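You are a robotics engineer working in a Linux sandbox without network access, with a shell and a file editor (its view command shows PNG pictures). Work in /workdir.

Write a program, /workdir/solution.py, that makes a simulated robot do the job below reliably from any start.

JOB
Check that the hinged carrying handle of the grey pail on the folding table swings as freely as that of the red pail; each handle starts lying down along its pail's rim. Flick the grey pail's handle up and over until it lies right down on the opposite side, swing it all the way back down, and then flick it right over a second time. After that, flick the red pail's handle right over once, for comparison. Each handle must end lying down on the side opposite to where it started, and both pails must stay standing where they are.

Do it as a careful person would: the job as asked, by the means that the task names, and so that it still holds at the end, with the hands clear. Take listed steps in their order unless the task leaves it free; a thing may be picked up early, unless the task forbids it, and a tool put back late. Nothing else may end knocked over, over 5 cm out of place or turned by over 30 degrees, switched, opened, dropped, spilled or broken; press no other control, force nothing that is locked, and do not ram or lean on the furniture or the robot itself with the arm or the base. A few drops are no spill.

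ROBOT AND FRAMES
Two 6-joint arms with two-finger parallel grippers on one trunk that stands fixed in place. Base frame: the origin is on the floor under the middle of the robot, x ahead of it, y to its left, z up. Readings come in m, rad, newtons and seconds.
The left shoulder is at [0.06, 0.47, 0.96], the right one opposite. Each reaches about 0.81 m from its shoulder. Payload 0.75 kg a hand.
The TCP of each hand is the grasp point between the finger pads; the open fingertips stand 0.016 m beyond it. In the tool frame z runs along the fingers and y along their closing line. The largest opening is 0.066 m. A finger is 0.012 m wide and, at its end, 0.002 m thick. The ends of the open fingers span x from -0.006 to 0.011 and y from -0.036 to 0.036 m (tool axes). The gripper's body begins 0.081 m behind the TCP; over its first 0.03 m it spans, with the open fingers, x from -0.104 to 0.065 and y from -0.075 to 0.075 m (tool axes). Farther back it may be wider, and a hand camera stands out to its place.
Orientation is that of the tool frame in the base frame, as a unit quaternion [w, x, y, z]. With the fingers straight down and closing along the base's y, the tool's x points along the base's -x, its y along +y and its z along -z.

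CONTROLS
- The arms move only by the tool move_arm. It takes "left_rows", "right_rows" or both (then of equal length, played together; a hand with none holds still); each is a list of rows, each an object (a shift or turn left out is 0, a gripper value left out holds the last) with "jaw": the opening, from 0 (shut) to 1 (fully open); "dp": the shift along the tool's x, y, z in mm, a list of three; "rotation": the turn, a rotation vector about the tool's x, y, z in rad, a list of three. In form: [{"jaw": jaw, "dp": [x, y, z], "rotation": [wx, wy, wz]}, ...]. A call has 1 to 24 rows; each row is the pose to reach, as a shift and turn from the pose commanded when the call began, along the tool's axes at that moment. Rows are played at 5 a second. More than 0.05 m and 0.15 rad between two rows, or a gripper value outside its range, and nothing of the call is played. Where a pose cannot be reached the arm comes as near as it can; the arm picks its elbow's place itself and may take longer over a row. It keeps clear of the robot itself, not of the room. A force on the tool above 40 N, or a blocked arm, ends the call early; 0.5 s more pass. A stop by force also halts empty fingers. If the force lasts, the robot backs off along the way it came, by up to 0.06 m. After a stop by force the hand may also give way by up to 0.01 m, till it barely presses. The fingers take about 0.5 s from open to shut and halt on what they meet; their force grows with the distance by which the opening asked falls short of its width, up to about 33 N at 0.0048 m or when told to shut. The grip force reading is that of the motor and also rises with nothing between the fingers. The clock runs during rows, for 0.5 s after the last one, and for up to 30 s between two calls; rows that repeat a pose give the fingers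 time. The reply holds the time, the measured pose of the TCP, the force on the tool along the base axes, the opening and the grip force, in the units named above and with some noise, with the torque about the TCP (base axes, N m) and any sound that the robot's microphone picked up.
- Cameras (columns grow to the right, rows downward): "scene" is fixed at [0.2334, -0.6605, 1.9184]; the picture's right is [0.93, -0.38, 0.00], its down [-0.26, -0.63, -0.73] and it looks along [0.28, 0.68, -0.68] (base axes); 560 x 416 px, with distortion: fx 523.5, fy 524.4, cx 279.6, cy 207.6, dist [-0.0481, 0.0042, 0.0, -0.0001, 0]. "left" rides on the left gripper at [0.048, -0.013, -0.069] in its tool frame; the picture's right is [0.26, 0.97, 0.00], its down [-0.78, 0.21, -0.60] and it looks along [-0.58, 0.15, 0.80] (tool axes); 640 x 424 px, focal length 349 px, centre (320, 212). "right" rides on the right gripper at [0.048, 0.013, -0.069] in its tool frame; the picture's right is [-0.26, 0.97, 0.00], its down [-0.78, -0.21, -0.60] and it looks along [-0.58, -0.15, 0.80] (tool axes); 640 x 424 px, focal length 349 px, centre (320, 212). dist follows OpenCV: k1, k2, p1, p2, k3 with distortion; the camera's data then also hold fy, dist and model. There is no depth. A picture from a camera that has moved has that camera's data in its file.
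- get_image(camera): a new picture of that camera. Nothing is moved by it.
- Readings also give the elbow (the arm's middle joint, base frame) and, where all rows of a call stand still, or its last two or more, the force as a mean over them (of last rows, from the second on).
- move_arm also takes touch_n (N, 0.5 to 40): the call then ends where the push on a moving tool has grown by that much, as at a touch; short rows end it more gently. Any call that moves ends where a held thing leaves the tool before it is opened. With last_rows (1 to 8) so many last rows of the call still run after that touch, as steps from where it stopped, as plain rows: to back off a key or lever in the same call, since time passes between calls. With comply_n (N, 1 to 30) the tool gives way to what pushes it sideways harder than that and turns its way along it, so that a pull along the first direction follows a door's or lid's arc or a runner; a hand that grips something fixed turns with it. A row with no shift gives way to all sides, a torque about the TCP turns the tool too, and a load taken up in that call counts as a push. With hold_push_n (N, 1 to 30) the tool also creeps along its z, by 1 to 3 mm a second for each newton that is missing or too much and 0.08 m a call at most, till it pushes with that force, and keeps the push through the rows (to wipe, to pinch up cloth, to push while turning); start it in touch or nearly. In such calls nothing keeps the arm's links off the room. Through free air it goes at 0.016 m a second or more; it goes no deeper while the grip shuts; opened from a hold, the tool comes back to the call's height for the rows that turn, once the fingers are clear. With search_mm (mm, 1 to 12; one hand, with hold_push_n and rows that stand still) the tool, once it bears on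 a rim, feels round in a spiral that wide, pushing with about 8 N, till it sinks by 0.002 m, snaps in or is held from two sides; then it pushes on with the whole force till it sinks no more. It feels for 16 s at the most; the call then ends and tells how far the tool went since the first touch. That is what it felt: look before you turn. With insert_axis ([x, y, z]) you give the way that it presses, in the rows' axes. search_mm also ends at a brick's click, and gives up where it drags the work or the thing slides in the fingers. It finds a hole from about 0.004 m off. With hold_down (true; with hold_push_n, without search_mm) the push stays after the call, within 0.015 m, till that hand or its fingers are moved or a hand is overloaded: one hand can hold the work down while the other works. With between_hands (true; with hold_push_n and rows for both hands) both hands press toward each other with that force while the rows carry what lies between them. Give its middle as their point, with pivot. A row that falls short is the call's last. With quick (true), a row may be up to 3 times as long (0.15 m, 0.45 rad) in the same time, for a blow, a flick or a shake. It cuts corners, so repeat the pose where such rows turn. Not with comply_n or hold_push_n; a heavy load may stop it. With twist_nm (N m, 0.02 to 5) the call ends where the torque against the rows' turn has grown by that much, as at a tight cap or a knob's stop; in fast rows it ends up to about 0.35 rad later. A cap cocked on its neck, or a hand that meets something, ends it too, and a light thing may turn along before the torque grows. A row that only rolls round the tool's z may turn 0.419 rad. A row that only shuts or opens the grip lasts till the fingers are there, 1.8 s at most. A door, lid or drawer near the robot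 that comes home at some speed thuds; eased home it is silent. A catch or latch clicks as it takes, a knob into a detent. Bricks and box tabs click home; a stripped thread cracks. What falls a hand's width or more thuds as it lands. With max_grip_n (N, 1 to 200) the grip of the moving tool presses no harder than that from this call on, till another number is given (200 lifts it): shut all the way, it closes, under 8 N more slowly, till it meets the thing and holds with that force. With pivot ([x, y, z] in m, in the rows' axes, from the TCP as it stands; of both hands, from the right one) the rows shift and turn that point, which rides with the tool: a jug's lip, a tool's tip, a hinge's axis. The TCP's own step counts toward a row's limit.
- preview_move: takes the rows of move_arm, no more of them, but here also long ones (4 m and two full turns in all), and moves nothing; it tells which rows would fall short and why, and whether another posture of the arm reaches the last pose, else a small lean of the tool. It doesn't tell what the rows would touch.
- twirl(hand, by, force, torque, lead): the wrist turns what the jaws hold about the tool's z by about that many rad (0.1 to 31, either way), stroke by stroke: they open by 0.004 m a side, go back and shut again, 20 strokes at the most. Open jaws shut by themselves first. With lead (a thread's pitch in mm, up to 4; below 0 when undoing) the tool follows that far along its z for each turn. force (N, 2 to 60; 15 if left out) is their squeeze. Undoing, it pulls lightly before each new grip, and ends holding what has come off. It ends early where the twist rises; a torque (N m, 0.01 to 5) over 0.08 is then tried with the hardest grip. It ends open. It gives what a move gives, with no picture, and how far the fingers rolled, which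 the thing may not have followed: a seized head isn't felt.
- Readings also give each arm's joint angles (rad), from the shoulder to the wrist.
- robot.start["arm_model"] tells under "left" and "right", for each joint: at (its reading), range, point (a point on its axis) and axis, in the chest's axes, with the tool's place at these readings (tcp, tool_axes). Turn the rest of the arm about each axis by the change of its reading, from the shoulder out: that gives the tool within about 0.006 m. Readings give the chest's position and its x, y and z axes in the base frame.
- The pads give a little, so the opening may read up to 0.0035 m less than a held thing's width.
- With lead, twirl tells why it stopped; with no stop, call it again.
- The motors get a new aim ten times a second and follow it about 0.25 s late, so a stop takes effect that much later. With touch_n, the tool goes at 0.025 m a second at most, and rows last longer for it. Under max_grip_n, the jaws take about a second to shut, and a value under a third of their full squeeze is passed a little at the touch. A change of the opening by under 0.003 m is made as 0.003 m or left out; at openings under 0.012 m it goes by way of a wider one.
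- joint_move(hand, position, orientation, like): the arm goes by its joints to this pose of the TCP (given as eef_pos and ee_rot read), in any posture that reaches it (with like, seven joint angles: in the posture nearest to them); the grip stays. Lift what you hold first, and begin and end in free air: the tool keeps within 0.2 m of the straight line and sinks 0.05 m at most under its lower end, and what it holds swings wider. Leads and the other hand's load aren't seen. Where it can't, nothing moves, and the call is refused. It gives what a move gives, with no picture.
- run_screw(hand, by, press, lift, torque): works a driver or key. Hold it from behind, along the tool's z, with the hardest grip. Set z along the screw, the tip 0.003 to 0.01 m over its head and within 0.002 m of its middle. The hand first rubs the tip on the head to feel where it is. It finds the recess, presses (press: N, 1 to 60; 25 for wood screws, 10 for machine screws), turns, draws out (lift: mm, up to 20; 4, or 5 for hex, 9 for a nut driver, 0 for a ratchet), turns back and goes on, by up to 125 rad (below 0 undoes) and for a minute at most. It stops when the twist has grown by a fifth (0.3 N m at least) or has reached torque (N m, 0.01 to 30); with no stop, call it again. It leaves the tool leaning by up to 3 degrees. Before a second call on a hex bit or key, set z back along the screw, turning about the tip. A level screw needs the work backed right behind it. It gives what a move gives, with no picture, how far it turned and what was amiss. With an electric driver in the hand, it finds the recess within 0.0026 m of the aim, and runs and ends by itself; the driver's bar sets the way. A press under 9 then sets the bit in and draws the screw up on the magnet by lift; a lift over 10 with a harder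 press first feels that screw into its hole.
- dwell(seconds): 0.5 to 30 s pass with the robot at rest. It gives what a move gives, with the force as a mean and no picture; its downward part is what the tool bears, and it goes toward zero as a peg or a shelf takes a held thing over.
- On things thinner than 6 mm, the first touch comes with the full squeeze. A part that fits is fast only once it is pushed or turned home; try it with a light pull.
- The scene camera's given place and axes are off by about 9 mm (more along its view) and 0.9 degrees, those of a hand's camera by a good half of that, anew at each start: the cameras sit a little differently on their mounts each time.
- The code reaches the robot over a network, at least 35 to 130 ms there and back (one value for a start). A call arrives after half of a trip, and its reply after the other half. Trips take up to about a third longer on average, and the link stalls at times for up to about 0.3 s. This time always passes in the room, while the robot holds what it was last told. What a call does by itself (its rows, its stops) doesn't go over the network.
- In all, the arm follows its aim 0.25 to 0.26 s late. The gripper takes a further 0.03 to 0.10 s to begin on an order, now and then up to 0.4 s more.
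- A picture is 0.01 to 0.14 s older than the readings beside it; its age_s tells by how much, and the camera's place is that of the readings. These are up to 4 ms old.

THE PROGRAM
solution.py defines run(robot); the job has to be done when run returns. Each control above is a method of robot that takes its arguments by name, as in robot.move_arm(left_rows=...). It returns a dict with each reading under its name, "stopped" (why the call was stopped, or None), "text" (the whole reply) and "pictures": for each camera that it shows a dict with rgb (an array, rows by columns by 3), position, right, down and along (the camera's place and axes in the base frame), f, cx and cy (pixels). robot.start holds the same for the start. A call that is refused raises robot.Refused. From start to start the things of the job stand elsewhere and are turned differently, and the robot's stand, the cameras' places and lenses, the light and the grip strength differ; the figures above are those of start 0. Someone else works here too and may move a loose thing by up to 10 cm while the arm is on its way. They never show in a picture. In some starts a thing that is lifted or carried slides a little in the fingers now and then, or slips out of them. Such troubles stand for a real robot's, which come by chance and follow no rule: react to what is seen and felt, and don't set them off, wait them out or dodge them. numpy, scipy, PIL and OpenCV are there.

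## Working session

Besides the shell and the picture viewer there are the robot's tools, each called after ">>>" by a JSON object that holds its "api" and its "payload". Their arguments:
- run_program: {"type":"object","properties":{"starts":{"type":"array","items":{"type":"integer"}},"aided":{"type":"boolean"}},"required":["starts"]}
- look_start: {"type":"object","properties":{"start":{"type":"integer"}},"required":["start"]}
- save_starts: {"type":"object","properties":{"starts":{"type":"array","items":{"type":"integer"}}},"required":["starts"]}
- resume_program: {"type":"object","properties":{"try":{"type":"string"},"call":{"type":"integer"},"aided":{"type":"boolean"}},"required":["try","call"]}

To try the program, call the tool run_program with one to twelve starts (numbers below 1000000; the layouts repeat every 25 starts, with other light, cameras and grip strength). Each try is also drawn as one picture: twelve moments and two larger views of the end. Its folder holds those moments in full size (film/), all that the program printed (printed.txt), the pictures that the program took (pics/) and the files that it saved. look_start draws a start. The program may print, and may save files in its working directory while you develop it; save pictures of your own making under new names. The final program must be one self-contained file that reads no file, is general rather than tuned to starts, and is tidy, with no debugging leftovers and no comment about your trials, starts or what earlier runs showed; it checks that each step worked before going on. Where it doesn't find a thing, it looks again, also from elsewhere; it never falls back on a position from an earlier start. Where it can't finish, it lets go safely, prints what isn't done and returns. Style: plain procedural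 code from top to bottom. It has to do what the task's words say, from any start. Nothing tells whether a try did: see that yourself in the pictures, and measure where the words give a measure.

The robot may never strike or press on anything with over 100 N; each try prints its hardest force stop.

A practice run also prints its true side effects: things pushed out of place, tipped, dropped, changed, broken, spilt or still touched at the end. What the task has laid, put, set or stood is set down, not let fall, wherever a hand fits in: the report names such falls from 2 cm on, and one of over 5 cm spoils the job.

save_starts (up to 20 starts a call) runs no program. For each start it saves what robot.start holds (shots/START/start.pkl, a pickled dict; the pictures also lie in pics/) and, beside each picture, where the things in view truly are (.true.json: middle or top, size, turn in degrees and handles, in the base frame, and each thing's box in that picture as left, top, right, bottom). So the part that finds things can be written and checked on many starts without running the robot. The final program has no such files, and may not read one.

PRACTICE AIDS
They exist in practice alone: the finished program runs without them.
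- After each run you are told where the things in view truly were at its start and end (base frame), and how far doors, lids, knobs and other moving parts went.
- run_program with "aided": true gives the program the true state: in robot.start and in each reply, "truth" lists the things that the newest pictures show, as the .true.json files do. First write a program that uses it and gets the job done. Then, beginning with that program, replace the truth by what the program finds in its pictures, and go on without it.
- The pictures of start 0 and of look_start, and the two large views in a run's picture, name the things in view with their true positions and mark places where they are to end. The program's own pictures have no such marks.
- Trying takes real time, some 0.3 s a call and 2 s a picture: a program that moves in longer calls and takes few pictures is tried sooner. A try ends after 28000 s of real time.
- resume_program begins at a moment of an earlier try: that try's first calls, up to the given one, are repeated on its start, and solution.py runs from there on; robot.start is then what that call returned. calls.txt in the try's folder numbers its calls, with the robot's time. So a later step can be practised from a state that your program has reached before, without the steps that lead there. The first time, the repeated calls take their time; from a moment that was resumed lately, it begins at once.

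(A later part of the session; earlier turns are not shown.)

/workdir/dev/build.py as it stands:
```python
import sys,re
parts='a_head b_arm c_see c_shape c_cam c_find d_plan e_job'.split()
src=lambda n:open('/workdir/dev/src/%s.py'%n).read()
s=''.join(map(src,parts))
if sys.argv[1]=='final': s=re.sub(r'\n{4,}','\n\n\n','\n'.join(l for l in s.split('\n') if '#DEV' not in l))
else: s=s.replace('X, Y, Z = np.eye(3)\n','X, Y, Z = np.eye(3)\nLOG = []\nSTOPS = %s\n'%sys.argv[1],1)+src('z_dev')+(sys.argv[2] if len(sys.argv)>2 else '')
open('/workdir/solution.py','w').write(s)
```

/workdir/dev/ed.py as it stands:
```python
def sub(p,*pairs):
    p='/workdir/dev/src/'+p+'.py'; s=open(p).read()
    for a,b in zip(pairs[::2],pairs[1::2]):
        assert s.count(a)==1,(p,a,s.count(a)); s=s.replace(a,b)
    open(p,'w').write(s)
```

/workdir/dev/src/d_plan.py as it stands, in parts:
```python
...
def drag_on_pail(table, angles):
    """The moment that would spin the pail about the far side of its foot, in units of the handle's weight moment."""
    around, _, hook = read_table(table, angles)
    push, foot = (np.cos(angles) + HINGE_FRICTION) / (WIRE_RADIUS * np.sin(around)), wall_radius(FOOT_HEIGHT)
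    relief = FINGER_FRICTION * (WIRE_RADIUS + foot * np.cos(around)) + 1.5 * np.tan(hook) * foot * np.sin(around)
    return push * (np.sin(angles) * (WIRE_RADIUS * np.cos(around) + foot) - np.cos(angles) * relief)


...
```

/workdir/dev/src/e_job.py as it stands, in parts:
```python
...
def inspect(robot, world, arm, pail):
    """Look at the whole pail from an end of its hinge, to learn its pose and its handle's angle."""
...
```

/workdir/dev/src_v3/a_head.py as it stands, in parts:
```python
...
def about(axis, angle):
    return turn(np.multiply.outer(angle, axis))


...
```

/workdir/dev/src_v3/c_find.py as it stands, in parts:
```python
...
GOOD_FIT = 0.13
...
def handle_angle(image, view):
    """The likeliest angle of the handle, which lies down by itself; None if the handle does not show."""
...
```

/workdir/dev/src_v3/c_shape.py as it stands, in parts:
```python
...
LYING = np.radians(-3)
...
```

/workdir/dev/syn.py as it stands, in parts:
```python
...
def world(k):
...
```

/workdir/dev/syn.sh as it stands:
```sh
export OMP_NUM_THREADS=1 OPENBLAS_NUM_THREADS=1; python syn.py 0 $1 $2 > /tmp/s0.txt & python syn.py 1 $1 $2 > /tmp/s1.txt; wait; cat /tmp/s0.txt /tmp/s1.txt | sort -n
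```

```bash
cd /workdir/dev; python sm.py 025 | cut -c1-250 | grep -vE 'd[0-4]mm [+-][0-2]$'; tail -22 ../runs/025_start53/notes.txt | cut -c1-230
```

```text
== 025_start26 4 done
  total {'grey': '6mm -1', 'red': '2mm -2'} pics 43
== 025_start28 4 done
  total {'grey': '4mm +1', 'red': '2mm -1'} pics 40
== 025_start38 4 done
  #37 red 1 l 11-1 24/43/48/49/43 36/35/43/54/58 1/1/18/17/15 d68 | s0.18 r122.1 s0.19/r124.2 h15.6 [48:-3 9mm +3] [72:-3 9mm +3] [96:-3 9mm +3] ->a-3 true -3 d9mm +3
  total {'grey': '6mm -1', 'red': '9mm +2'} pics 54
== 025_start51 4 done
  total {'grey': '6mm +0', 'red': '2mm +0'} pics 39
== 025_start52 4 done
  total {'grey': '6mm +0', 'red': '2mm -1'} pics 46
== 025_start53 3 done
  total {'grey': '4mm -1', 'red': '0mm +0'} pics 28
== 025_start54 4 done
    ! track 0.263 0.580 8.5 0.014
  total {'grey': '6mm +1', 'red': '1mm -1'} pics 43
== 025_start55 4 done
  total {'grey': '5mm +0', 'red': '2mm +0'} pics 40
== 025_start56 4 done
  #2 grey 1 l 1-11 39/39/46/46/44 19/15/17/28/53 23/18/-1/-12/-5 d78 | s0.27 r121.1 s0.23/r121.4 h21.4 [48:44 5mm +3] [72:67 6mm +4] [96:92 6mm +4] ->a183 true 183 d5mm +2
    ! track 0.189 1.671 14.5 0.007
    ! track 0.202 1.122 8.7 0.007
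  total {'grey': '11mm +3', 'red': '1mm +0'} pics 50
== 025_start59 4 done
  total {'grey': '7mm +2', 'red': '1mm +0'} pics 39
== 025_start61 4 done
  total {'grey': '4mm +0', 'red': '1mm +0'} pics 42
== 025_start63 4 done
  #30 red 1 l 11-1 24/43/49/49/45 34/34/43/43/54 0/2/9/14/15 d70 | s0.24 r122.4 s0.25/r121.9 h17.7 [48:-3 6mm +0] [72:-3 6mm +0] [96:-3 6mm +0] ->a-3 true -3 d6mm +0
  #39 red 1 l 1-1-1 25/45/51/51/53 18/31/38/42/45 1/4/12/17/23 d65 | s0.18 r122.3 s0.17/r119.9 h22.7 [48:45 6mm +3] [72:65 7mm +5] [96:90 7mm +5] ->a183 true 183 d8mm +5
  total {'grey': '4mm -1', 'red': '13mm +5'} pics 47
round [ 0.575 -0.179  1.099] red 25.7 0.268 (1.084 0.077 3.9)
round [ 0.521 -0.17   1.135] red -0.898 0.093 (0.952 0.083 4.5)
round [ 0.539 -0.143  1.135] red 25.8 0.268 (1.084 0.077 3.9)
round [ 0.62  -0.17   1.063] red -2.6 0.082 (1.093 0.076 3.8)
round [ 0.737 -0.035  1.099] grey -7.3 0.052 (0.153 0.065 5.2)
round [ 0.548 -0.188  1.135] red 25.4 0.265 (1.084 0.077 3.9)
round [ 0.539 -0.107  1.135] red -5.0 0.064 (0.965 0.083 4.3)
round [ 0.575 -0.17   1.135] red 25.2 0.265 (1.084 0.077 3.9)
turn ((14 35.2 0.239) (-226 25.4 0.182) (-86 23.9 0.190))
angle -1.000 4.0 ends 4.0 -3.2 mid 0.584
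transit right gap 0.065 ends [0.065 0.153]
round [ 0.593 -0.179  1.081] red 29.4 0.308 (1.111 0.074 4.1)
round [ 0.566 -0.179  1.081] red 29.5 0.311 (1.111 0.074 4.1)
round [ 0.53  -0.224  1.135] red -4.8 0.066 (0.908 0.091 4.4)
round [ 0.575 -0.026  1.135] red 0.197 0.101 (0.590 0.056 4.6)
round [ 0.584 -0.125  1.063] red 1.843 0.113 (1.117 0.068 4.0)
round [ 0.557 -0.206  1.135] red 29.5 0.308 (1.111 0.074 4.1)
round [ 0.575 -0.224  1.099] red -1.439 0.090 (0.784 0.098 4.5)
round [ 0.746 -0.215  1.135] grey -5.6 0.067 (0.160 0.076 5.1)
turn ((17 30.6 0.238) (-163 26.5 0.204) (2 26.5 0.210))
angle 1.000 2.9 ends 0.579 -5.4 mid -1.964
transit right gap 0.155 ends [0.155 0.208]
```

```bash
cd /workdir/dev; grep -vE '^round' ../runs/025_start53/notes.txt | tail -34 | cut -c1-200; cat v2.py mont.py
```

```text
heights (17 16 16 12 15 20 14 15 12 14 14 11 14 13 17 20 16 18 9 8 12 26 35 22 17 4 9 10 9 13)
height 20.2
#25 grey l arc48 ekf r122.0 z65.0 drv[-0.   0.2 -0.1] | true 47.8 [0.558, 0.145, 1.1] 3
#26 grey l arc72 ekf r119.7 z93.1 drv[-1.2 -0.2  0.9] | true 73.2 [0.558, 0.145, 1.1] 3
#27 grey l arc96 ekf r119.6 z97.3 drv[-1.  -0.2  0.5] | true 97.1 [0.558, 0.145, 1.1] 3
transit left gap 0.036 ends [0.036 0.125]
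turn ((4 45.1 0.276) (28 35.4 0.233) (42 34.8 0.231))
angle 183.0 7.0 ends -6.9 7.0 mid -0.994
inspect chi 1.278
#28 grey l inspect s0.27 T50 u0 a183.0 pose [0.572 0.167 1.101] 4.8 err [  6.  -1.   1.  88. -25.  -7.] | true 183.0 [0.557, 0.145, 1.1] 3
PLAN red 1 right (12.4 1.689) [-1-11] [53/53/53/53/44 51/53/53/48/45 21/19/24/33/38 d54]
transit left gap 0.124 ends [0.124 0.206]
transit right gap 0.062 ends [0.208 0.078]
turn ((14 65.7 0.306) (-106 62.1 0.324) (-166 58.2 0.274))
angle -3.0 0.498 ends 0.498 -4.2 mid -1.657
transit right gap 0.075 ends [0.075 0.16 ]
turn ((17 34.1 0.249) (-73 33.8 0.254) (35 29.6 0.230))
angle 1.000 3.2 ends -0.866 -6.9 mid 0.208
transit right gap 0.070 ends [0.158 0.07 ]
turn ((17 83.8 0.317) (-164 72.7 0.277) (-104 70.9 0.300))
angle 3.0 0.925 ends 0.360 -4.9 mid -1.690
transit right gap 0.061 ends [0.066 0.08 ]
turn ((16 50.2 0.269) (-164 34.3 0.195) (-43 34.2 0.202))
angle 9.0 2.4 ends -0.484 -5.8 mid 2.4
transit right gap 0.062 ends [0.083 0.13 ]
turn ((16 42.6 0.265) (-101 35.0 0.218) (-164 32.7 0.223))
angle -1.000 1.313 ends 1.313 -3.1 mid -2.4
transit right gap 0.064 ends [0.134 0.066]
turn ((14 35.2 0.239) (-226 25.4 0.182) (-86 23.9 0.190))
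angle -1.000 4.0 ends 4.0 -3.2 mid 0.584
transit right gap 0.065 ends [0.065 0.153]
turn ((17 30.6 0.238) (-163 26.5 0.204) (2 26.5 0.210))
angle 1.000 2.9 ends 0.579 -5.4 mid -1.964
transit right gap 0.155 ends [0.155 0.208]
from lib import *
run=sys.argv[1]
L=pickle.load(open('/workdir/runs/%s/log.pkl'%run,'rb'))
P=[l for l in L if l['kind']=='pic']
rb=Rb(); rb.start=L[0]['start']
world=new_world(rb)
ims=[]
for i in map(int,sys.argv[2:]):
    l=P[i];arm=world['arms'][l['hand']=='right'];im=prepare(l['P'],arm['free'])
    f=l.get('fits',[None])[-1]
    if f and f['view'] is not None: o=draw(im,f['view'],pail_edges(f['view'][0],f['angle']))
    else: o=(255*(im['rgb'][:,:,::-1]/255.)**0.8).astype(np.uint8)
    cv2.putText(o,'#%d'%i,(5,20),0,0.6,(0,255,255),2); ims.append(o)
mont(ims,'/tmp/v.png',2)
import sys,cv2,numpy as np,glob
def mont(files,out,cols=3,w=640,h=424):
    ims=[]
    for f in files:
        im=cv2.resize(cv2.imread(f) if isinstance(f,str) else f,(w,h))
        if isinstance(f,str): cv2.putText(im,f.split('/')[-1],(5,18),0,0.55,(0,255,255),1)
        ims.append(im)
    while len(ims)%cols: ims.append(np.zeros_like(ims[0]))
    cv2.imwrite(out,np.vstack([np.hstack(ims[j:j+cols]) for j in range(0,len(ims),cols)]))
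if __name__=='__main__': mont(sys.argv[3:],sys.argv[1],int(sys.argv[2]))
```

```bash
cd /workdir/dev; python v2.py 025_start53 29 30 31 32 33 34
```

```text
(no output)
```

View /tmp/v.png

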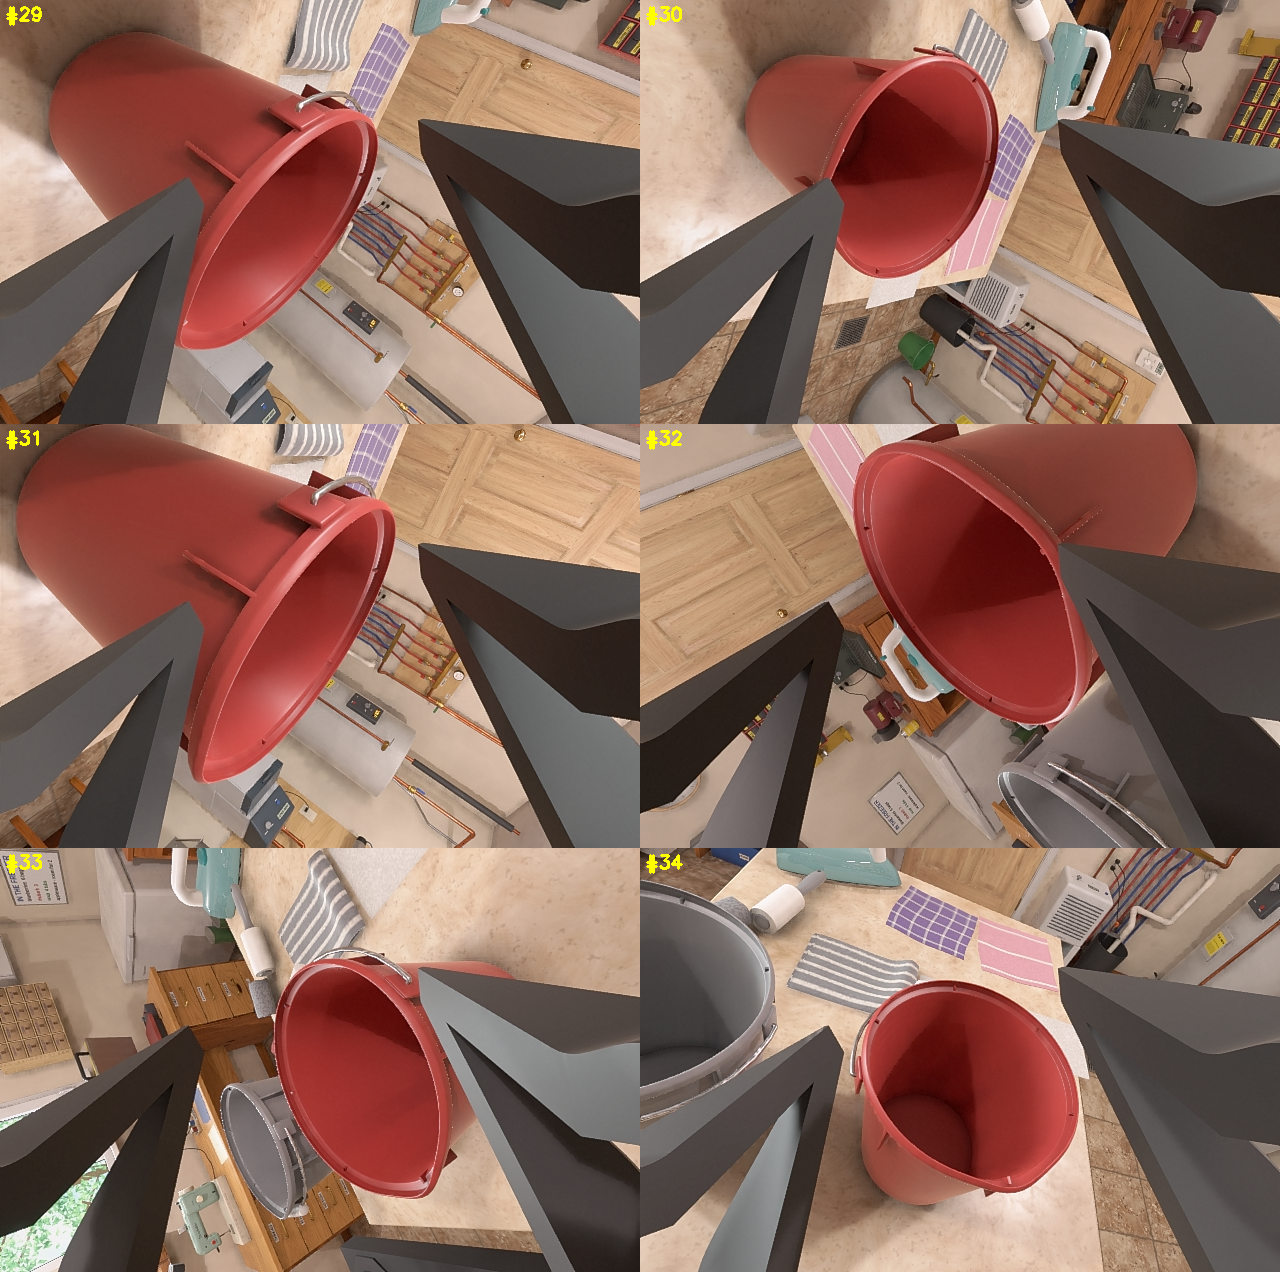

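```bash
cd /workdir/dev; python - <<'E'
from ed import sub
sub('e_job',
"""    for swerve, height in np.c_[np.radians([0, 30, -30, 55, -55, 0, 90]), [0.14, 0.2, 0.1, 0.16, 0.22, 0.3, 0.25]]:
        middle, hinge = pail['pose'][:3].copy(), about(Z, pail['pose'][3] + swerve) @ Y
""",
"""    for swerve, height in ((0, 0.14), (0, 0.2), (30, 0.1), (-30, 0.16), (55, 0.16), (-55, 0.22), (0, 0.3), (90, 0.25)):
        middle, hinge = pail['pose'][:3].copy(), about(Z, pail['pose'][3] + np.radians(swerve)) @ Y
""",
"""np.radians(np.arange(-180, 180, 1.5)), LYING)
        angle = handle_angle(image, fit['view'])
        if angle is None or fit['score'] < GOOD_FIT:
            continue
""",
"""np.radians(np.arange(-180, 180, 1.5)), LYING)
            pail['pose'][3] = fit['pose'][3]
        angle = handle_angle(image, fit['view'])
        if angle is None or fit['score'] < GOOD_FIT or (fit['lead'] < 4 and not pail['turn known']):
            continue
""",
"""        if not pail['turn known']:
            pail['pose'][3] = fit['pose'][3]
            if fit['lead'] < 4:
                continue
""","")
E
for r in 38 63; do grep -vE '^round|^heights|^transit' ../runs/025_start$r/notes.txt | grep -E 'red|height' | cut -c1-190; done; python v2.py 025_start38 40 41 49 50
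```

```text
#0 red l found s0.21 T9 u4 a-3.0 pose [ 0.569 -0.152  1.102] -118.0 err [  0.   0.   0. -11.  -1. -11.] | true -3.0 [0.566, -0.144, 1.1] 31
height 22.3
height 22.3
height 19.0
PLAN red 1 right (7.3 1.352) [-1-11] [54/54/54/54/47 51/53/53/50/46 21/19/22/26/30 d53]
#31 red r inspect s0.28 T66 u0 a-3.0 pose [ 0.567 -0.152  1.1  ] 29.3 err [-11.  -1.  -1.   8.   6.  32.] | true -3.0 [0.566, -0.144, 1.1] 31
PLAN red 1 left (20.0 111.1) [11-1] [28/44/51/51/46 31/32/40/45/54 6/-2/14/11/16 d66]
#36 red l inspect s0.25 T48 u0 a-3.0 pose [ 0.571 -0.143  1.1  ] 31.2 err [ 15.  -0.   7. -18.   1.  -4.] | true -3.0 [0.566, -0.144, 1.1] 31
PLAN red 1 left (22.0 172.9) [11-1] [24/43/48/49/43 36/35/43/54/58 1/1/18/17/15 d68]
#37 red l track s0.19 T23 u4 a-3.0 ekf r190.7 z-10.2 fit r190.6 z-10.2 drv[ 0.8  2.  -3.1] | true -3.0 [0.566, -0.144, 1.1] 31
#38 red l track s0.18 T27 u4 a-3.0 ekf r149.6 z-11.1 fit r149.4 z-11.0 drv[ 0.6  0.7 -0.5] | true -3.0 [0.566, -0.144, 1.1] 31
#39 red l track s0.21 T36 u2 a-3.0 ekf r130.4 z-13.6 fit r130.2 z-13.6 drv[ 0.7  1.2 -0.4] | true -3.0 [0.566, -0.144, 1.1] 31
#40 red l track s0.22 T43 u1 a-3.0 ekf r122.1 z-8.2 fit r122.1 z-8.3 drv[-0.6 -0.5 -0.5] | true -3.0 [0.566, -0.144, 1.1] 31
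#41 red l lift s0.19 T36 u8 a17.9 ekf r118.7 z23.2 fit r124.2 z15.2 drv[ 0.1 -0.4 -0.4] | true 17.8 [0.566, -0.152, 1.103] 33
height 15.6
#42 red l arc48 ekf r116.7 z59.3 drv[0.2 0.2 2.2] | true -3.0 [0.562, -0.152, 1.1] 34
#43 red l arc72 ekf r112.9 z80.3 drv[-0.9 -0.1 -0.1] | true -3.0 [0.562, -0.152, 1.1] 34
#44 red l arc96 ekf r111.5 z83.4 drv[-0.9 -1.3 -1.4] | true -3.0 [0.562, -0.152, 1.1] 34
#45 red l inspect s0.25 T45 u0 a-3.0 pose [ 0.569 -0.148  1.101] 34.5 err [ 16.  -1.   4. -15.   4.  -4.] | true -3.0 [0.562, -0.152, 1.1] 34
PLAN red 1 left (11.8 136.2) [11-1] [36/48/52/52/49 29/33/40/43/50 8/10/22/13/18 d57]
#46 red l track s0.19 T27 u1 a-3.0 ekf r184.7 z-17.5 fit r184.7 z-17.7 drv[1.8 3.1 0.1] | true -3.0 [0.562, -0.152, 1.1] 34
#47 red l track s0.22 T43 u1 a-3.0 ekf r146.0 z-16.6 fit r145.9 z-16.7 drv[ 0.   0.9 -0.6] | true -3.0 [0.562, -0.152, 1.1] 34
#48 red l track s0.23 T43 u1 a-3.0 ekf r128.9 z-15.8 fit r128.9 z-15.8 drv[ 0.5  0.7 -0.4] | true -3.0 [0.562, -0.152, 1.1] 34
#49 red l track s0.27 T50 u1 a-3.0 ekf r121.6 z-7.8 fit r121.6 z-7.8 drv[-0.1 -0.9  0.5] | true -3.0 [0.562, -0.152, 1.1] 34
#50 red l lift s0.19 T31 u1 a14.1 ekf r120.4 z16.2 fit r121.1 z15.0 drv[ 0.9 -0.8 -4.5] | true 13.7 [0.563, -0.153, 1.101] 34
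height 18.2
#51 red l arc48 ekf r120.8 z66.9 drv[1.5 0.8 2.9] | true 49.9 [0.564, -0.151, 1.1] 33
#52 red l arc72 ekf r116.2 z86.7 drv[-1.6  0.1 -1.1] | true 72.9 [0.563, -0.152, 1.1] 33
#53 red l arc96 ekf r118.3 z93.2 drv[-2.6 -1.3  1.5] | true 98.3 [0.563, -0.152, 1.1] 33
#54 red l inspect s0.25 T49 u0 a183.0 pose [ 0.57  -0.149  1.101] 34.0 err [ 16.  -0.   4. -13.   4.  -4.] | true 183.0 [0.563, -0.152, 1.1] 33
#0 red l found s0.26 T15 u0 a-3.0 pose [ 0.567 -0.147  1.102] 32.0 err [  0.   0.   0. -12.   5. -19.] | true -3.0 [0.566, -0.144, 1.1] 31
height 21.2
height 22.3
height 25.7
PLAN red 1 left (23.3 138.3) [1-1-1] [22/45/48/48/38 22/33/38/38/40 3/4/14/5/6 d67]
#29 red l inspect s0.29 T57 u0 a-3.0 pose [ 0.559 -0.15   1.101] 30.5 err [ -3.  -2.   7. -17.   4.  -8.] | true -3.0 [0.566, -0.144, 1.1] 31
PLAN red 1 left (22.9 102.5) [11-1] [24/43/49/49/45 34/34/43/43/54 0/2/9/14/15 d70]
#30 red l track s0.24 T37 u4 a-3.0 ekf r189.7 z-8.4 fit r189.6 z-8.2 drv[ 0.8  2.3 -2.8] | true -3.0 [0.566, -0.144, 1.1] 31
#31 red l track s0.25 T50 u2 a-3.0 ekf r149.2 z-11.2 fit r149.0 z-11.0 drv[-0.6  1.  -0.8] | true -3.0 [0.566, -0.144, 1.1] 31
#32 red l track s0.28 T61 u2 a-3.0 ekf r129.1 z-13.2 fit r129.0 z-13.2 drv[-0.8 -0.1 -0. ] | true -3.0 [0.566, -0.144, 1.1] 31
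#33 red l track s0.27 T60 u2 a-3.0 ekf r122.4 z-9.0 fit r122.2 z-8.9 drv[-0.5 -0.2 -1.2] | true -3.0 [0.566, -0.144, 1.1] 31
#34 red l lift s0.25 T66 u2 a20.0 ekf r119.7 z20.2 fit r121.9 z17.1 drv[ 0.9  0.1 -2.7] | true 20.3 [0.566, -0.147, 1.101] 32
height 17.7
#35 red l arc48 ekf r118.4 z61.8 drv[-1.6  0.1  5.1] | true -3.0 [0.563, -0.149, 1.1] 31
#36 red l arc72 ekf r114.0 z81.9 drv[0.2 0.6 1.1] | true -3.0 [0.563, -0.149, 1.1] 31
#37 red l arc96 ekf r113.2 z84.8 drv[-2.  -0.7 -0.2] | true -3.0 [0.563, -0.149, 1.1] 31
#38 red l inspect s0.28 T56 u0 a-3.0 pose [ 0.556 -0.153  1.102] 30.9 err [ -4.  -3.   6. -13.   5.  -5.] | true -3.0 [0.563, -0.149, 1.1] 31
PLAN red 1 left (21.8 100.3) [1-1-1] [25/45/51/51/53 18/31/38/42/45 1/4/12/17/23 d65]
#39 red l track s0.27 T30 u1 a-3.0 ekf r173.8 z-3.1 fit r173.7 z-3.0 drv[ 1.2  1.5 -1.1] | true -3.0 [0.563, -0.149, 1.1] 31
#40 red l track s0.21 T25 u3 a-3.0 ekf r140.4 z-9.4 fit r140.1 z-9.2 drv[ 1.1  1.  -0.1] | true -3.0 [0.563, -0.149, 1.1] 31
#41 red l track s0.22 T27 u1 a-3.0 ekf r126.4 z-11.6 fit r126.1 z-11.4 drv[0.8 0.5 0.8] | true -3.0 [0.563, -0.149, 1.1] 31
#42 red l track s0.18 T15 u1 a-3.0 ekf r122.3 z-7.2 fit r122.2 z-7.1 drv[-1.1 -0.2  0.2] | true -3.0 [0.563, -0.149, 1.1] 31
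#43 red l lift s0.17 T11 u10 a25.6 ekf r119.1 z20.9 fit r119.9 z19.8 drv[ 1.1 -0.5 -2. ] | true 22.9 [0.565, -0.149, 1.101] 30
height 22.7
#44 red l arc48 ekf r119.3 z64.1 drv[-0.2  1.7  5.5] | true 45.1 [0.558, -0.152, 1.1] 34
#45 red l arc72 ekf r112.1 z82.4 drv[ 0.   0.5 -0.6] | true 64.9 [0.557, -0.153, 1.1] 36
#46 red l arc96 ekf r113.1 z87.7 drv[-1.9 -1.5  0.9] | true 89.8 [0.557, -0.153, 1.1] 36
#47 red l inspect s0.30 T63 u0 a183.0 pose [ 0.55  -0.156  1.102] 35.1 err [ -3.  -4.   7. -11.   6.  -4.] | true 183.0 [0.556, -0.152, 1.1] 36
```

View /tmp/v.png

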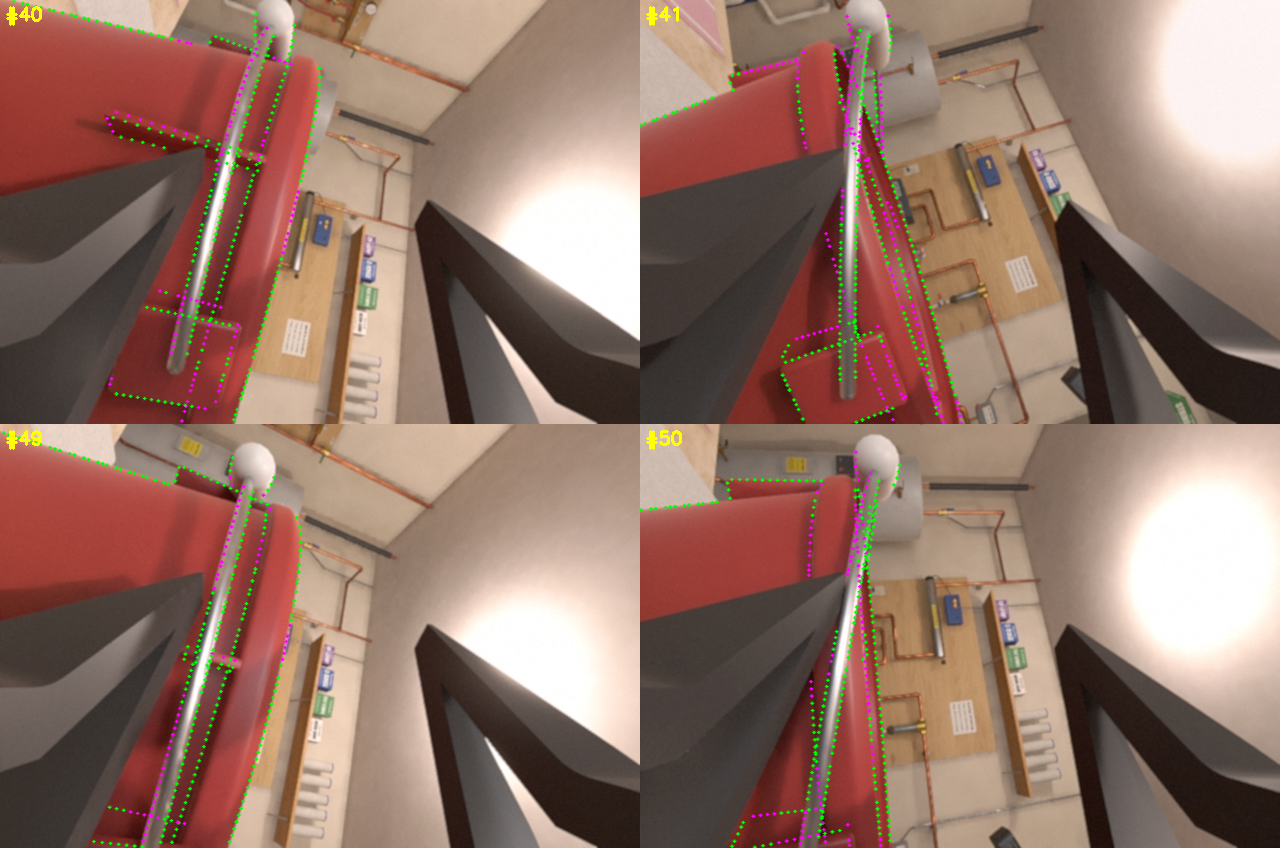

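```bash
cd /workdir/dev; python - <<'E'
from ed import sub
sub('d_plan',
"""        (drag_on_pail(way['table'], angles) - 0.5) / 0.12, (head_on[:, None] - 0.6) / 0.3, 0.6 * np.tanh((reach - 0.57) / 0.015),
        (0.2 - room) / 0.3, (0.02 - gap) / 0.03, (0.008 - fall_gap) / 0.015)]
""",
"""        (drag_on_pail(way['table'], angles) - 0.5) / 0.12, (32 - around[:, :1]) / 2, (head_on[:, None] - 0.6) / 0.3,
        0.6 * np.tanh((reach - 0.57) / 0.015), (0.2 - room) / 0.3, (0.02 - gap) / 0.03, (0.008 - fall_gap) / 0.015)]
""",
"    other = next(one for one in world['arms'] if one is not arm)\n","    other = other_arm(world, arm)\n",
"def clearance(world, arm, q, active=None, ahead=None):","""def other_arm(world, arm):
    return next(one for one in world['arms'] if one is not arm)


def clearance(world, arm, q, active=None, ahead=None):""")
sub('e_job',
"    for _ in range(8):\n        towards","    for _ in range(12):\n        towards",
"""        if pail['seen by'] is arm:
            if way['cost'] >= 1000:
                return False
""","""        if pail['seen by'] is arm and way['cost'] < 1000:
""",
"        if not inspect(robot, world, arm, pail):\n","        if not (inspect(robot, world, arm, pail) or inspect(robot, world, other_arm(world, arm), pail)):\n")
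E
bash syn.sh h 0
```

```text
 0 g+ (0.515 0.077 57) l 0.5 1-11 55/56/57/57/56 52/53/54/54/54 17/18/19/22/25 drag 0.50 bend 1.33 room 0.22 gap 0.017 /7353 2.6s
 0 r+ (0.550 -0.260 0) r 3.6 -111 44/46/55/55/53 36/31/29/44/50 17/18/18/12/14 drag 0.56 bend 0.65 room 0.22 gap 0.007 /8680 3.1s
n 10 infeasible 0 drag>.78 6 flipped 1 drag>.7 8 bend<.45 6 bend<.56 8 mean drag 0.795
n 10 infeasible 0 drag>.78 7 flipped 2 drag>.7 8 bend<.45 7 bend<.56 7 mean drag 0.81
 1 r+ (0.550 -0.143 9) r 7.6 -111 42/46/53/53/51 29/21/24/36/46 18/18/13/3/8 drag 0.60 bend 0.54 room 0.29 gap 0.005 /2443 3.4s
 3 r+ (0.576 -0.178 19) r 33.7 -111 38/39/45/45/44 19/15/17/25/53 22/17/-1/-10/-5 drag 0.80 bend 0.29 room 0.04 gap 0.005 /2002 3.8s
 6 g+ (0.576 0.154 -18) l 27.5 1-11 39/40/47/47/45 19/15/17/28/51 23/19/-1/-10/-4 drag 0.76 bend 0.29 room 0.04 gap 0.005 /2001 4.0s
13 r+ (0.566 -0.144 31) l 24.5 11-1 30/43/49/49/46 27/30/38/45/54 -0/-2/11/16/16 drag 0.70 bend 0.73 room 0.17 gap 0.002 /150 5.1s
15 g+ (0.570 0.219 -27) l 85.2 1-11 31/35/39/39/41 18/17/20/46/97 22/-0/-20/-30/-3 drag 1.02 bend 0.29 room 0.04 gap 0.005 /1742 4.0s
15 g- (0.570 0.219 -27) r 13.0 -1-11 46/46/46/45/30 60/50/46/42/56 19/28/35/35/40 drag 0.62 bend 0.32 room 0.07 gap 0.005 /1561 3.0s
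20 r+ (0.557 -0.172 24) r 40.7 -111 37/39/44/44/43 18/16/19/33/61 17/11/-9/-14/-5 drag 0.84 bend 0.30 room 0.05 gap 0.005 /1572 4.1s
32 r+ (0.536 -0.221 30) r 48.6 -111 36/38/44/44/43 18/15/21/46/80 19/12/-17/-20/-4 drag 0.87 bend 0.28 room 0.03 gap 0.005 /1603 3.9s
35 g+ (0.582 0.164 -20) l 44.2 1-11 36/38/44/44/43 18/15/19/37/60 20/12/-12/-15/-5 drag 0.86 bend 0.30 room 0.05 gap 0.005 /2296 3.7s
41 g+ (0.564 0.191 -26) l 63.7 1-11 34/36/42/44/53 18/16/21/44/77 19/6/-21/-22/-1 drag 0.95 bend 0.29 room 0.04 gap 0.005 /1314 3.3s
51 r+ (0.528 -0.139 41) l 31.2 111 31/39/46/46/39 24/26/39/48/66 11/6/-4/-8/4 drag 0.81 bend 0.94 room 0.03 gap 0.002 /52 4.0s
54 r+ (0.582 -0.181 37) l 57.6 111 29/30/45/45/37 23/21/32/42/66 11/12/-8/-18/-4 drag 0.93 bend 0.57 room 0.01 gap -0.000 /87 4.3s
55 r+ (0.570 -0.214 24) r 52.1 -111 35/37/43/43/42 18/15/20/44/74 22/14/-18/-19/-5 drag 0.90 bend 0.28 room 0.03 gap 0.005 /2953 3.6s
56 g+ (0.575 0.151 -47) l 108.5 -111 25/29/48/47/35 18/19/40/64/87 0/-11/-20/-18/1 drag 1.08 bend 0.27 room 0.02 gap 0.002 /114 4.8s
72 g+ (0.582 0.198 -33) r 64.7 -1-1-1 29/33/40/40/46 23/24/29/30/33 9/13/9/8/6 drag 0.91 bend 0.53 room 0.03 gap 0.004 /127 4.5s
73 r+ (0.578 -0.148 18) r 30.6 -111 39/39/46/46/44 19/15/17/28/53 24/19/-1/-11/-5 drag 0.78 bend 0.29 room 0.04 gap 0.005 /1904 4.7s
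89 r+ (0.521 -0.152 28) r 27.1 -111 40/40/47/47/46 19/15/18/30/59 21/18/-0/-12/-5 drag 0.75 bend 0.29 room 0.04 gap 0.005 /1125 4.3s
96 r+ (0.588 -0.192 23) l 36.0 11-1 31/39/47/47/37 24/25/32/45/66 13/1/-4/-3/4 drag 0.81 bend 0.37 room 0.10 gap 0.004 /81 3.9s
```

```bash
cd /workdir/dev; python build.py 1
```

```text
(no output)
```

>>> {"api": "run_program", "payload": {"starts": [53,38,63,88,78,81,31,77], "aided": true}}

```text
start 53: the program ran to its end; ended at 310 s after 125 calls; force stops 1, the hardest at 40 N; side effects: none; picture: runs/026_start53/film.png
truly, at the start (base frame, m): well pail handle middle [0.672, 0.149, 1.094], turned to 93.0 degrees (shut 93.0, open -93.0); flush pail handle middle [0.685, -0.14, 1.094], turned to 93.0 degrees (shut 93.0, open -93.0); flush pail middle [0.576, -0.178, 1.0], turned 109.0 degrees
truly, at the end (base frame, m): well pail handle middle [0.442, 0.14, 1.094], turned to -93.0 degrees (shut 93.0, open -93.0); flush pail handle middle [0.466, -0.216, 1.094], turned to -93.0 degrees (shut 93.0, open -93.0); flush pail middle [0.577, -0.182, 1.0], turned 107.0 degrees; well pail middle [0.557, 0.146, 1.0], turned 93.0 degrees
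truly, parts that move: well pail handle turns from 93 (shut) to -93 (open) degrees: 93 at the start, -93 to 93 on the way, -93 at the end; flush pail handle turns from 93 (shut) to -93 (open) degrees: 93 at the start, -93 to 93 on the way, -93 at the end
Done: flick the grey pail's handle over
Done: swing the grey pail's handle back
Done: flick the grey pail's handle over a second time
Done: flick the red pail's handle over

start 38: the program ran to its end; ended at 228 s after 101 calls; force stops 0; side effects: none; picture: runs/026_start38/film.png
truly, at the start (base frame, m): well pail handle middle [0.655, 0.226, 1.094], turned to 93.0 degrees (shut 93.0, open -93.0); flush pail handle middle [0.665, -0.084, 1.094], turned to 93.0 degrees (shut 93.0, open -93.0); well pail middle [0.54, 0.212, 1.0], turned 97.0 degrees
truly, at the end (base frame, m): well pail handle middle [0.425, 0.203, 1.094], turned to -93.0 degrees (shut 93.0, open -93.0); flush pail handle middle [0.466, -0.206, 1.094], turned to -93.0 degrees (shut 93.0, open -93.0); well pail middle [0.539, 0.218, 1.0], turned 97.0 degrees
truly, parts that move: well pail handle turns from 93 (shut) to -93 (open) degrees: 93 at the start, -93 to 93 on the way, -93 at the end; flush pail handle turns from 93 (shut) to -93 (open) degrees: 93 at the start, -93 to 93 on the way, -93 at the end
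Done: flick the grey pail's handle over
Done: swing the grey pail's handle back
Done: flick the grey pail's handle over a second time
Done: flick the red pail's handle over

start 63: the program ran to its end; ended at 236 s after 102 calls; force stops 0; side effects: none; picture: runs/026_start63/film.png
truly, at the start (base frame, m): well pail handle middle [0.655, 0.226, 1.094], turned to 93.0 degrees (shut 93.0, open -93.0); flush pail handle middle [0.665, -0.084, 1.094], turned to 93.0 degrees (shut 93.0, open -93.0); well pail middle [0.54, 0.212, 1.0], turned 97.0 degrees
truly, at the end (base frame, m): well pail handle middle [0.425, 0.203, 1.094], turned to -93.0 degrees (shut 93.0, open -93.0); flush pail handle middle [0.466, -0.209, 1.094], turned to -93.0 degrees (shut 93.0, open -93.0); well pail middle [0.539, 0.217, 1.0], turned 97.0 degrees; flush pail middle [0.563, -0.146, 1.0], turned 123.0 degrees
truly, parts that move: well pail handle turns from 93 (shut) to -93 (open) degrees: 93 at the start, -93 to 93 on the way, -93 at the end; flush pail handle turns from 93 (shut) to -93 (open) degrees: 93 at the start, -93 to 93 on the way, -93 at the end
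Done: flick the grey pail's handle over
Done: swing the grey pail's handle back
Done: flick the grey pail's handle over a second time
Done: flick the red pail's handle over

start 88: the program ran to its end; ended at 235 s after 101 calls; force stops 0; side effects: none; picture: runs/026_start88/film.png
truly, at the start (base frame, m): well pail handle middle [0.655, 0.226, 1.094], turned to 93.0 degrees (shut 93.0, open -93.0); flush pail handle middle [0.665, -0.084, 1.094], turned to 93.0 degrees (shut 93.0, open -93.0); well pail middle [0.54, 0.212, 1.0], turned 97.0 degrees
truly, at the end (base frame, m): well pail handle middle [0.425, 0.204, 1.094], turned to -93.0 degrees (shut 93.0, open -93.0); flush pail handle middle [0.467, -0.202, 1.094], turned to -93.0 degrees (shut 93.0, open -93.0); well pail middle [0.54, 0.216, 1.0], turned 96.0 degrees
truly, parts that move: well pail handle turns from 93 (shut) to -93 (open) degrees: 93 at the start, -93 to 93 on the way, -93 at the end; flush pail handle turns from 93 (shut) to -93 (open) degrees: 93 at the start, -93 to 93 on the way, -93 at the end
Done: flick the grey pail's handle over
Done: swing the grey pail's handle back
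Done: flick the grey pail's handle over a second time
Done: flick the red pail's handle over

start 78: the program ran to its end; ended at 303 s after 121 calls; force stops 0; side effects: none; picture: runs/026_start78/film.png
truly, at the start (base frame, m): well pail handle middle [0.672, 0.149, 1.094], turned to 93.0 degrees (shut 93.0, open -93.0); flush pail handle middle [0.685, -0.14, 1.094], turned to 93.0 degrees (shut 93.0, open -93.0); flush pail middle [0.576, -0.178, 1.0], turned 109.0 degrees
truly, at the end (base frame, m): well pail handle middle [0.441, 0.138, 1.094], turned to -93.0 degrees (shut 93.0, open -93.0); flush pail handle middle [0.469, -0.217, 1.094], turned to -93.0 degrees (shut 93.0, open -93.0); flush pail middle [0.579, -0.18, 1.0], turned 109.0 degrees; well pail middle [0.557, 0.145, 1.0], turned 94.0 degrees
truly, parts that move: well pail handle turns from 93 (shut) to -93 (open) degrees: 93 at the start, -93 to 93 on the way, -93 at the end; flush pail handle turns from 93 (shut) to -93 (open) degrees: 93 at the start, -93 to 93 on the way, -93 at the end
Done: flick the grey pail's handle over
Done: swing the grey pail's handle back
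Done: flick the grey pail's handle over a second time
Done: flick the red pail's handle over

start 81: the program ran to its end; ended at 373 s after 161 calls; force stops 0; side effects: none; picture: runs/026_start81/film.png
truly, at the start (base frame, m): well pail handle middle [0.686, 0.119, 1.094], turned to 93.0 degrees (shut 93.0, open -93.0); flush pail handle middle [0.647, -0.198, 1.094], turned to 93.0 degrees (shut 93.0, open -93.0); flush pail middle [0.532, -0.187, 1.0], turned 85.0 degrees
truly, at the end (base frame, m): well pail handle middle [0.463, 0.191, 1.094], turned to -93.0 degrees (shut 93.0, open -93.0); flush pail handle middle [0.417, -0.177, 1.094], turned to -93.0 degrees (shut 93.0, open -93.0); flush pail middle [0.532, -0.188, 1.0], turned 85.0 degrees; well pail middle [0.575, 0.163, 1.0], turned 76.0 degrees
truly, parts that move: well pail handle turns from 93 (shut) to -93 (open) degrees: 93 at the start, -93 to 93 on the way, -93 at the end; flush pail handle turns from 93 (shut) to -93 (open) degrees: 93 at the start, -93 to 93 on the way, -93 at the end
Done: flick the grey pail's handle over
Done: swing the grey pail's handle back
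Done: flick the grey pail's handle over a second time
Done: flick the red pail's handle over

start 31: the program ran to its end; ended at 234 s after 103 calls; force stops 0; side effects: none; picture: runs/026_start31/film.png
truly, at the start (base frame, m): well pail handle middle [0.686, 0.119, 1.094], turned to 93.0 degrees (shut 93.0, open -93.0); flush pail handle middle [0.647, -0.198, 1.094], turned to 93.0 degrees (shut 93.0, open -93.0); flush pail middle [0.532, -0.187, 1.0], turned 85.0 degrees
truly, at the end (base frame, m): well pail handle middle [0.464, 0.192, 1.094], turned to -93.0 degrees (shut 93.0, open -93.0); flush pail handle middle [0.417, -0.177, 1.094], turned to -93.0 degrees (shut 93.0, open -93.0); flush pail middle [0.532, -0.188, 1.0], turned 84.0 degrees; well pail middle [0.576, 0.163, 1.0], turned 76.0 degrees
truly, parts that move: well pail handle turns from 93 (shut) to -93 (open) degrees: 93 at the start, -93 to 93 on the way, -93 at the end; flush pail handle turns from 93 (shut) to -93 (open) degrees: 93 at the start, -93 to 93 on the way, -93 at the end; moth block drawer slides from 0 (shut) to 270 (open) mm: 0 at the start, 0 to 0 on the way, 0 at the end; soap bar drawer slides from 0 (shut) to 270 (open) mm: 0 at the start, 0 to 0 on the way, 0 at the end
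Done: flick the grey pail's handle over
Done: swing the grey pail's handle back
Done: flick the grey pail's handle over a second time
Done: flick the red pail's handle over

start 77: the program ran to its end; ended at 312 s after 116 calls; force stops 0; side effects: none; picture: runs/026_start77/film.png
truly, at the start (base frame, m): well pail handle middle [0.572, 0.023, 1.094], turned to 93.0 degrees (shut 93.0, open -93.0); flush pail handle middle [0.592, -0.129, 1.094], turned to 93.0 degrees (shut 93.0, open -93.0); flush pail middle [0.541, -0.233, 1.0], turned 154.0 degrees; well pail middle [0.515, 0.123, 1.0], turned 30.0 degrees
truly, at the end (base frame, m): well pail handle middle [0.453, 0.216, 1.094], turned to -93.0 degrees (shut 93.0, open -93.0); flush pail handle middle [0.488, -0.334, 1.094], turned to -93.0 degrees (shut 93.0, open -93.0); flush pail middle [0.542, -0.231, 1.0], turned 153.0 degrees; well pail middle [0.511, 0.116, 1.0], turned 30.0 degrees
truly, parts that move: well pail handle turns from 93 (shut) to -93 (open) degrees: 93 at the start, -93 to 93 on the way, -93 at the end; flush pail handle turns from 93 (shut) to -93 (open) degrees: 93 at the start, -93 to 93 on the way, -93 at the end
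Done: flick the grey pail's handle over
Done: swing the grey pail's handle back
Done: flick the grey pail's handle over a second time
Done: flick the red pail's handle over
```

```bash
cd /workdir/dev; python sm.py 026 | cut -c1-250 | grep -vE 'd[0-4]mm [+-][0-2]$'
```

```text
== 026_start31 4 done
  #2 grey 1 l 1-11 39/39/46/46/44 19/15/17/28/53 24/19/-1/-11/-5 d78 | s0.22 r121.4 s0.24/r119.7 h25.7 [48:44 3mm +2] [72:66 6mm +4] [96:91 6mm +4] ->a183 true 183 d4mm +3
  #20 grey 1 l 1-11 39/39/46/46/45 19/15/17/28/52 23/19/-1/-11/-5 d77 | s0.23 r122.7 s0.23/r121.6 h20.3 [48:45 3mm +2] [72:67 5mm +4] [96:91 5mm +4] ->a183 true 183 d3mm +3
  total {'grey': '9mm +4', 'red': '1mm -1'} pics 39
== 026_start38 4 done
  total {'grey': '6mm +0', 'red': '2mm +1'} pics 38
== 026_start53 4 done
    STOP stopped in row 7 (right hand): the force on the tool passed its limit at 40 N (t [ 0.04  1.19  0.38  1.99  1.41 -0.14] [-0.009  0.077 -0.089 -0.141 -0.128  0.385]
  total {'grey': '5mm -1', 'red': '4mm -2'} pics 45
== 026_start63 4 done
  total {'grey': '5mm +0', 'red': '4mm +2'} pics 38
== 026_start77 4 done
  total {'grey': '8mm +0', 'red': '2mm -1'} pics 41
== 026_start78 4 done
  total {'grey': '4mm -1', 'red': '4mm +0'} pics 44
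== 026_start81 4 done
  #2 grey 1 l 1-11 39/39/45/45/44 19/15/17/27/52 24/19/-1/-10/-5 d79 | s0.24 r123.2 s0.23/r122.1 h22.5 [48:45 4mm +3] [72:64 7mm +5] [96:88 7mm +5] ->a183 true 183 d4mm +3
    ! track 0.182 2.3 12.5 0.020
    ! track 0.177 0.405 9.0 0.015
    ! track 0.175 0.706 9.0 0.010
    ! track 0.161 0.897 11.2 0.010
    ! track 0.178 0.400 10.6 0.018
    ! track 0.182 1.466 8.8 0.010
    ! track 0.174 0.588 8.4 0.009
    ! track 0.194 5.0 10.2 0.007
  total {'grey': '9mm +4', 'red': '1mm +0'} pics 64
== 026_start88 4 done
  total {'grey': '4mm -1', 'red': '1mm +0'} pics 38
```

```bash
cd /workdir/dev; grep -vE '^round|^heights|^transit|^turn|^angle' ../runs/026_start81/notes.txt | sed -n '14,62p' | sed -E 's/drv\[[^]]*\]//' | cut -c1-170
```

```text
#8 grey l arc72 ekf r122.5 z82.4  | true 64.5 [0.571, 0.159, 1.1] -13
#9 grey l arc96 ekf r121.1 z86.3  | true 87.8 [0.571, 0.159, 1.1] -13
inspect chi 1.761
#10 grey l inspect s0.26 T55 u0 a183.0 pose [0.581 0.166 1.101] -14.6 err [ -2.   3.  -4.  43. -14.  13.] | true 183.0 [0.574, 0.158, 1.1] -15
PLAN grey -1 left (4.8 16.1) [1-11] [50/50/50/50/35 52/53/52/42/41 20/20/31/35/40 d55]
#11 grey l track s0.19 T32 u4 a183.0 ekf r193.8 z-44.7 fit r193.7 z-44.5  | true 183.0 [0.574, 0.158, 1.1] -15
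#12 grey l track s0.17 T25 u1 a183.0 ekf r152.6 z-27.6 fit r152.6 z-27.5  | true 183.0 [0.574, 0.158, 1.1] -15
#13 grey l track s0.20 T38 u1 a183.0 ekf r130.8 z-19.2 fit r130.9 z-19.1  | true 183.0 [0.574, 0.158, 1.1] -15
#14 grey l track s0.24 T53 u0 a183.0 ekf r123.1 z-9.3 fit r123.2 z-9.3  | true 183.0 [0.574, 0.158, 1.1] -15
#15 grey l lift s0.20 T45 u0 a166.1 ekf r121.3 z21.5 fit r120.4 z21.4  | true 165.8 [0.574, 0.159, 1.1] -14
height 23.4
#16 grey l arc48 ekf r122.5 z68.7  | true 132.3 [0.574, 0.159, 1.1] -15
#17 grey l arc72 ekf r122.4 z89.5  | true 108.3 [0.575, 0.159, 1.1] -15
#18 grey l arc96 ekf r123.1 z94.7  | true 84.4 [0.575, 0.159, 1.1] -15
inspect chi 0.232
#19 grey l inspect s0.25 T47 u0 a-3.0 pose [0.581 0.167 1.102] -15.4 err [ -2.   1.  -9.  45. -11.  11.] | true -3.0 [0.575, 0.159, 1.1] -16
PLAN grey 1 left (23.6 2067.8) [1-11] [41/41/48/48/46 19/15/18/30/48 21/17/-0/-10/-3 d73]
#20 grey l track s0.27 T29 u5 a-3.0 ekf r170.1 z-20.8 fit r169.6 z-20.8  | true -3.0 [0.575, 0.159, 1.1] -16
#21 grey l track s0.25 T32 u1 a-3.0 ekf r138.7 z-19.6 fit r138.4 z-19.7  | true -3.0 [0.575, 0.159, 1.1] -16
#22 grey l track s0.26 T34 u0 a-3.0 ekf r125.7 z-16.3 fit r125.6 z-16.3  | true -3.0 [0.575, 0.159, 1.1] -16
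#23 grey l track s0.25 T32 u1 a-3.0 ekf r123.8 z-12.0 fit r123.7 z-11.9  | true -3.0 [0.575, 0.159, 1.1] -16
#24 grey l lift s0.22 T25 u1 a15.1 ekf r120.8 z21.2 fit r121.9 z19.6  | true 14.9 [0.574, 0.159, 1.101] -15
height 21.4
#25 grey l arc48 ekf r124.8 z61.1  | true 47.9 [0.575, 0.163, 1.1] -14
#26 grey l arc72 ekf r122.2 z86.4  | true 68.8 [0.574, 0.163, 1.1] -13
#27 grey l arc96 ekf r120.9 z91.2  | true 93.1 [0.574, 0.163, 1.1] -13
inspect chi 0.984
#28 grey l inspect s0.26 T57 u0 a183.0 pose [0.581 0.17  1.102] -13.7 err [ -3.   3.  -9.  45. -11.  10.] | true 183.0 [0.575, 0.163, 1.1] -14
PLAN red 1 right (3518.1 1.863) [111] [54/54/56/56/54 50/52/52/53/51 21/18/19/18/19 d52]
inspect chi 2.3
#29 red r inspect s0.22 T41 u0 a-3.0 pose [ 0.541 -0.191  1.103] -6.2 err [ -1.  -2.  -2. -27. -17. -33.] | true -3.0 [0.532, -0.187, 1.1] -5
inspect chi 0.345
#30 red r inspect s0.21 T37 u0 a-3.0 pose [ 0.543 -0.191  1.102] -6.4 err [ -0.  -1.  -1. -29. -24. -32.] | true -3.0 [0.532, -0.187, 1.1] -5
PLAN red 1 right (3037.4 1.360) [-111] [48/49/55/55/54 42/40/40/50/53 17/18/19/17/19 d54]
#31 red r track s0.21 T17 u1 a-3.0 ekf r190.8 z-35.0 fit r190.7 z-34.9  | true -3.0 [0.532, -0.187, 1.1] -5
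#32 red r track s0.18 T16 u2 a-3.0 ekf r149.9 z-23.1 fit r149.5 z-22.5  | true -3.0 [0.532, -0.187, 1.1] -5
! track 0.182 2.3 12.5 0.020
inspect chi 0.135
#33 red r inspect s0.21 T39 u0 a-3.0 pose [ 0.54  -0.191  1.103] -6.2 err [  1.  -2.  -2. -28. -20. -30.] | true -3.0 [0.532, -0.187, 1.1] -5
PLAN red 1 right (2942.6 1.305) [-111] [48/49/55/55/54 42/40/40/50/53 17/18/19/17/19 d54]
#34 red r track s0.23 T21 u1 a-3.0 ekf r189.1 z-35.1 fit r189.0 z-35.2  | true -3.0 [0.532, -0.187, 1.1] -5
#35 red r track s0.18 T15 u0 a-3.0 ekf r148.8 z-25.5 fit r148.6 z-25.6  | true -3.0 [0.532, -0.187, 1.1] -5
! track 0.177 0.405 9.0 0.015
inspect chi 0.055
#36 red r inspect s0.21 T37 u0 a-3.0 pose [ 0.541 -0.191  1.103] -6.4 err [  0.  -2.  -2. -29. -19. -32.] | true -3.0 [0.532, -0.187, 1.1] -5
PLAN red 1 right (2993.2 1.306) [-111] [48/49/55/55/54 42/40/40/50/53 17/18/19/17/19 d54]
#37 red r track s0.20 T16 u1 a-3.0 ekf r189.3 z-33.1 fit r189.3 z-32.9  | true -3.0 [0.532, -0.187, 1.1] -5
#38 red r track s0.18 T15 u1 a-3.0 ekf r149.5 z-25.2 fit r149.6 z-25.7  | true -3.0 [0.532, -0.187, 1.1] -5
! track 0.175 0.706 9.0 0.010
```

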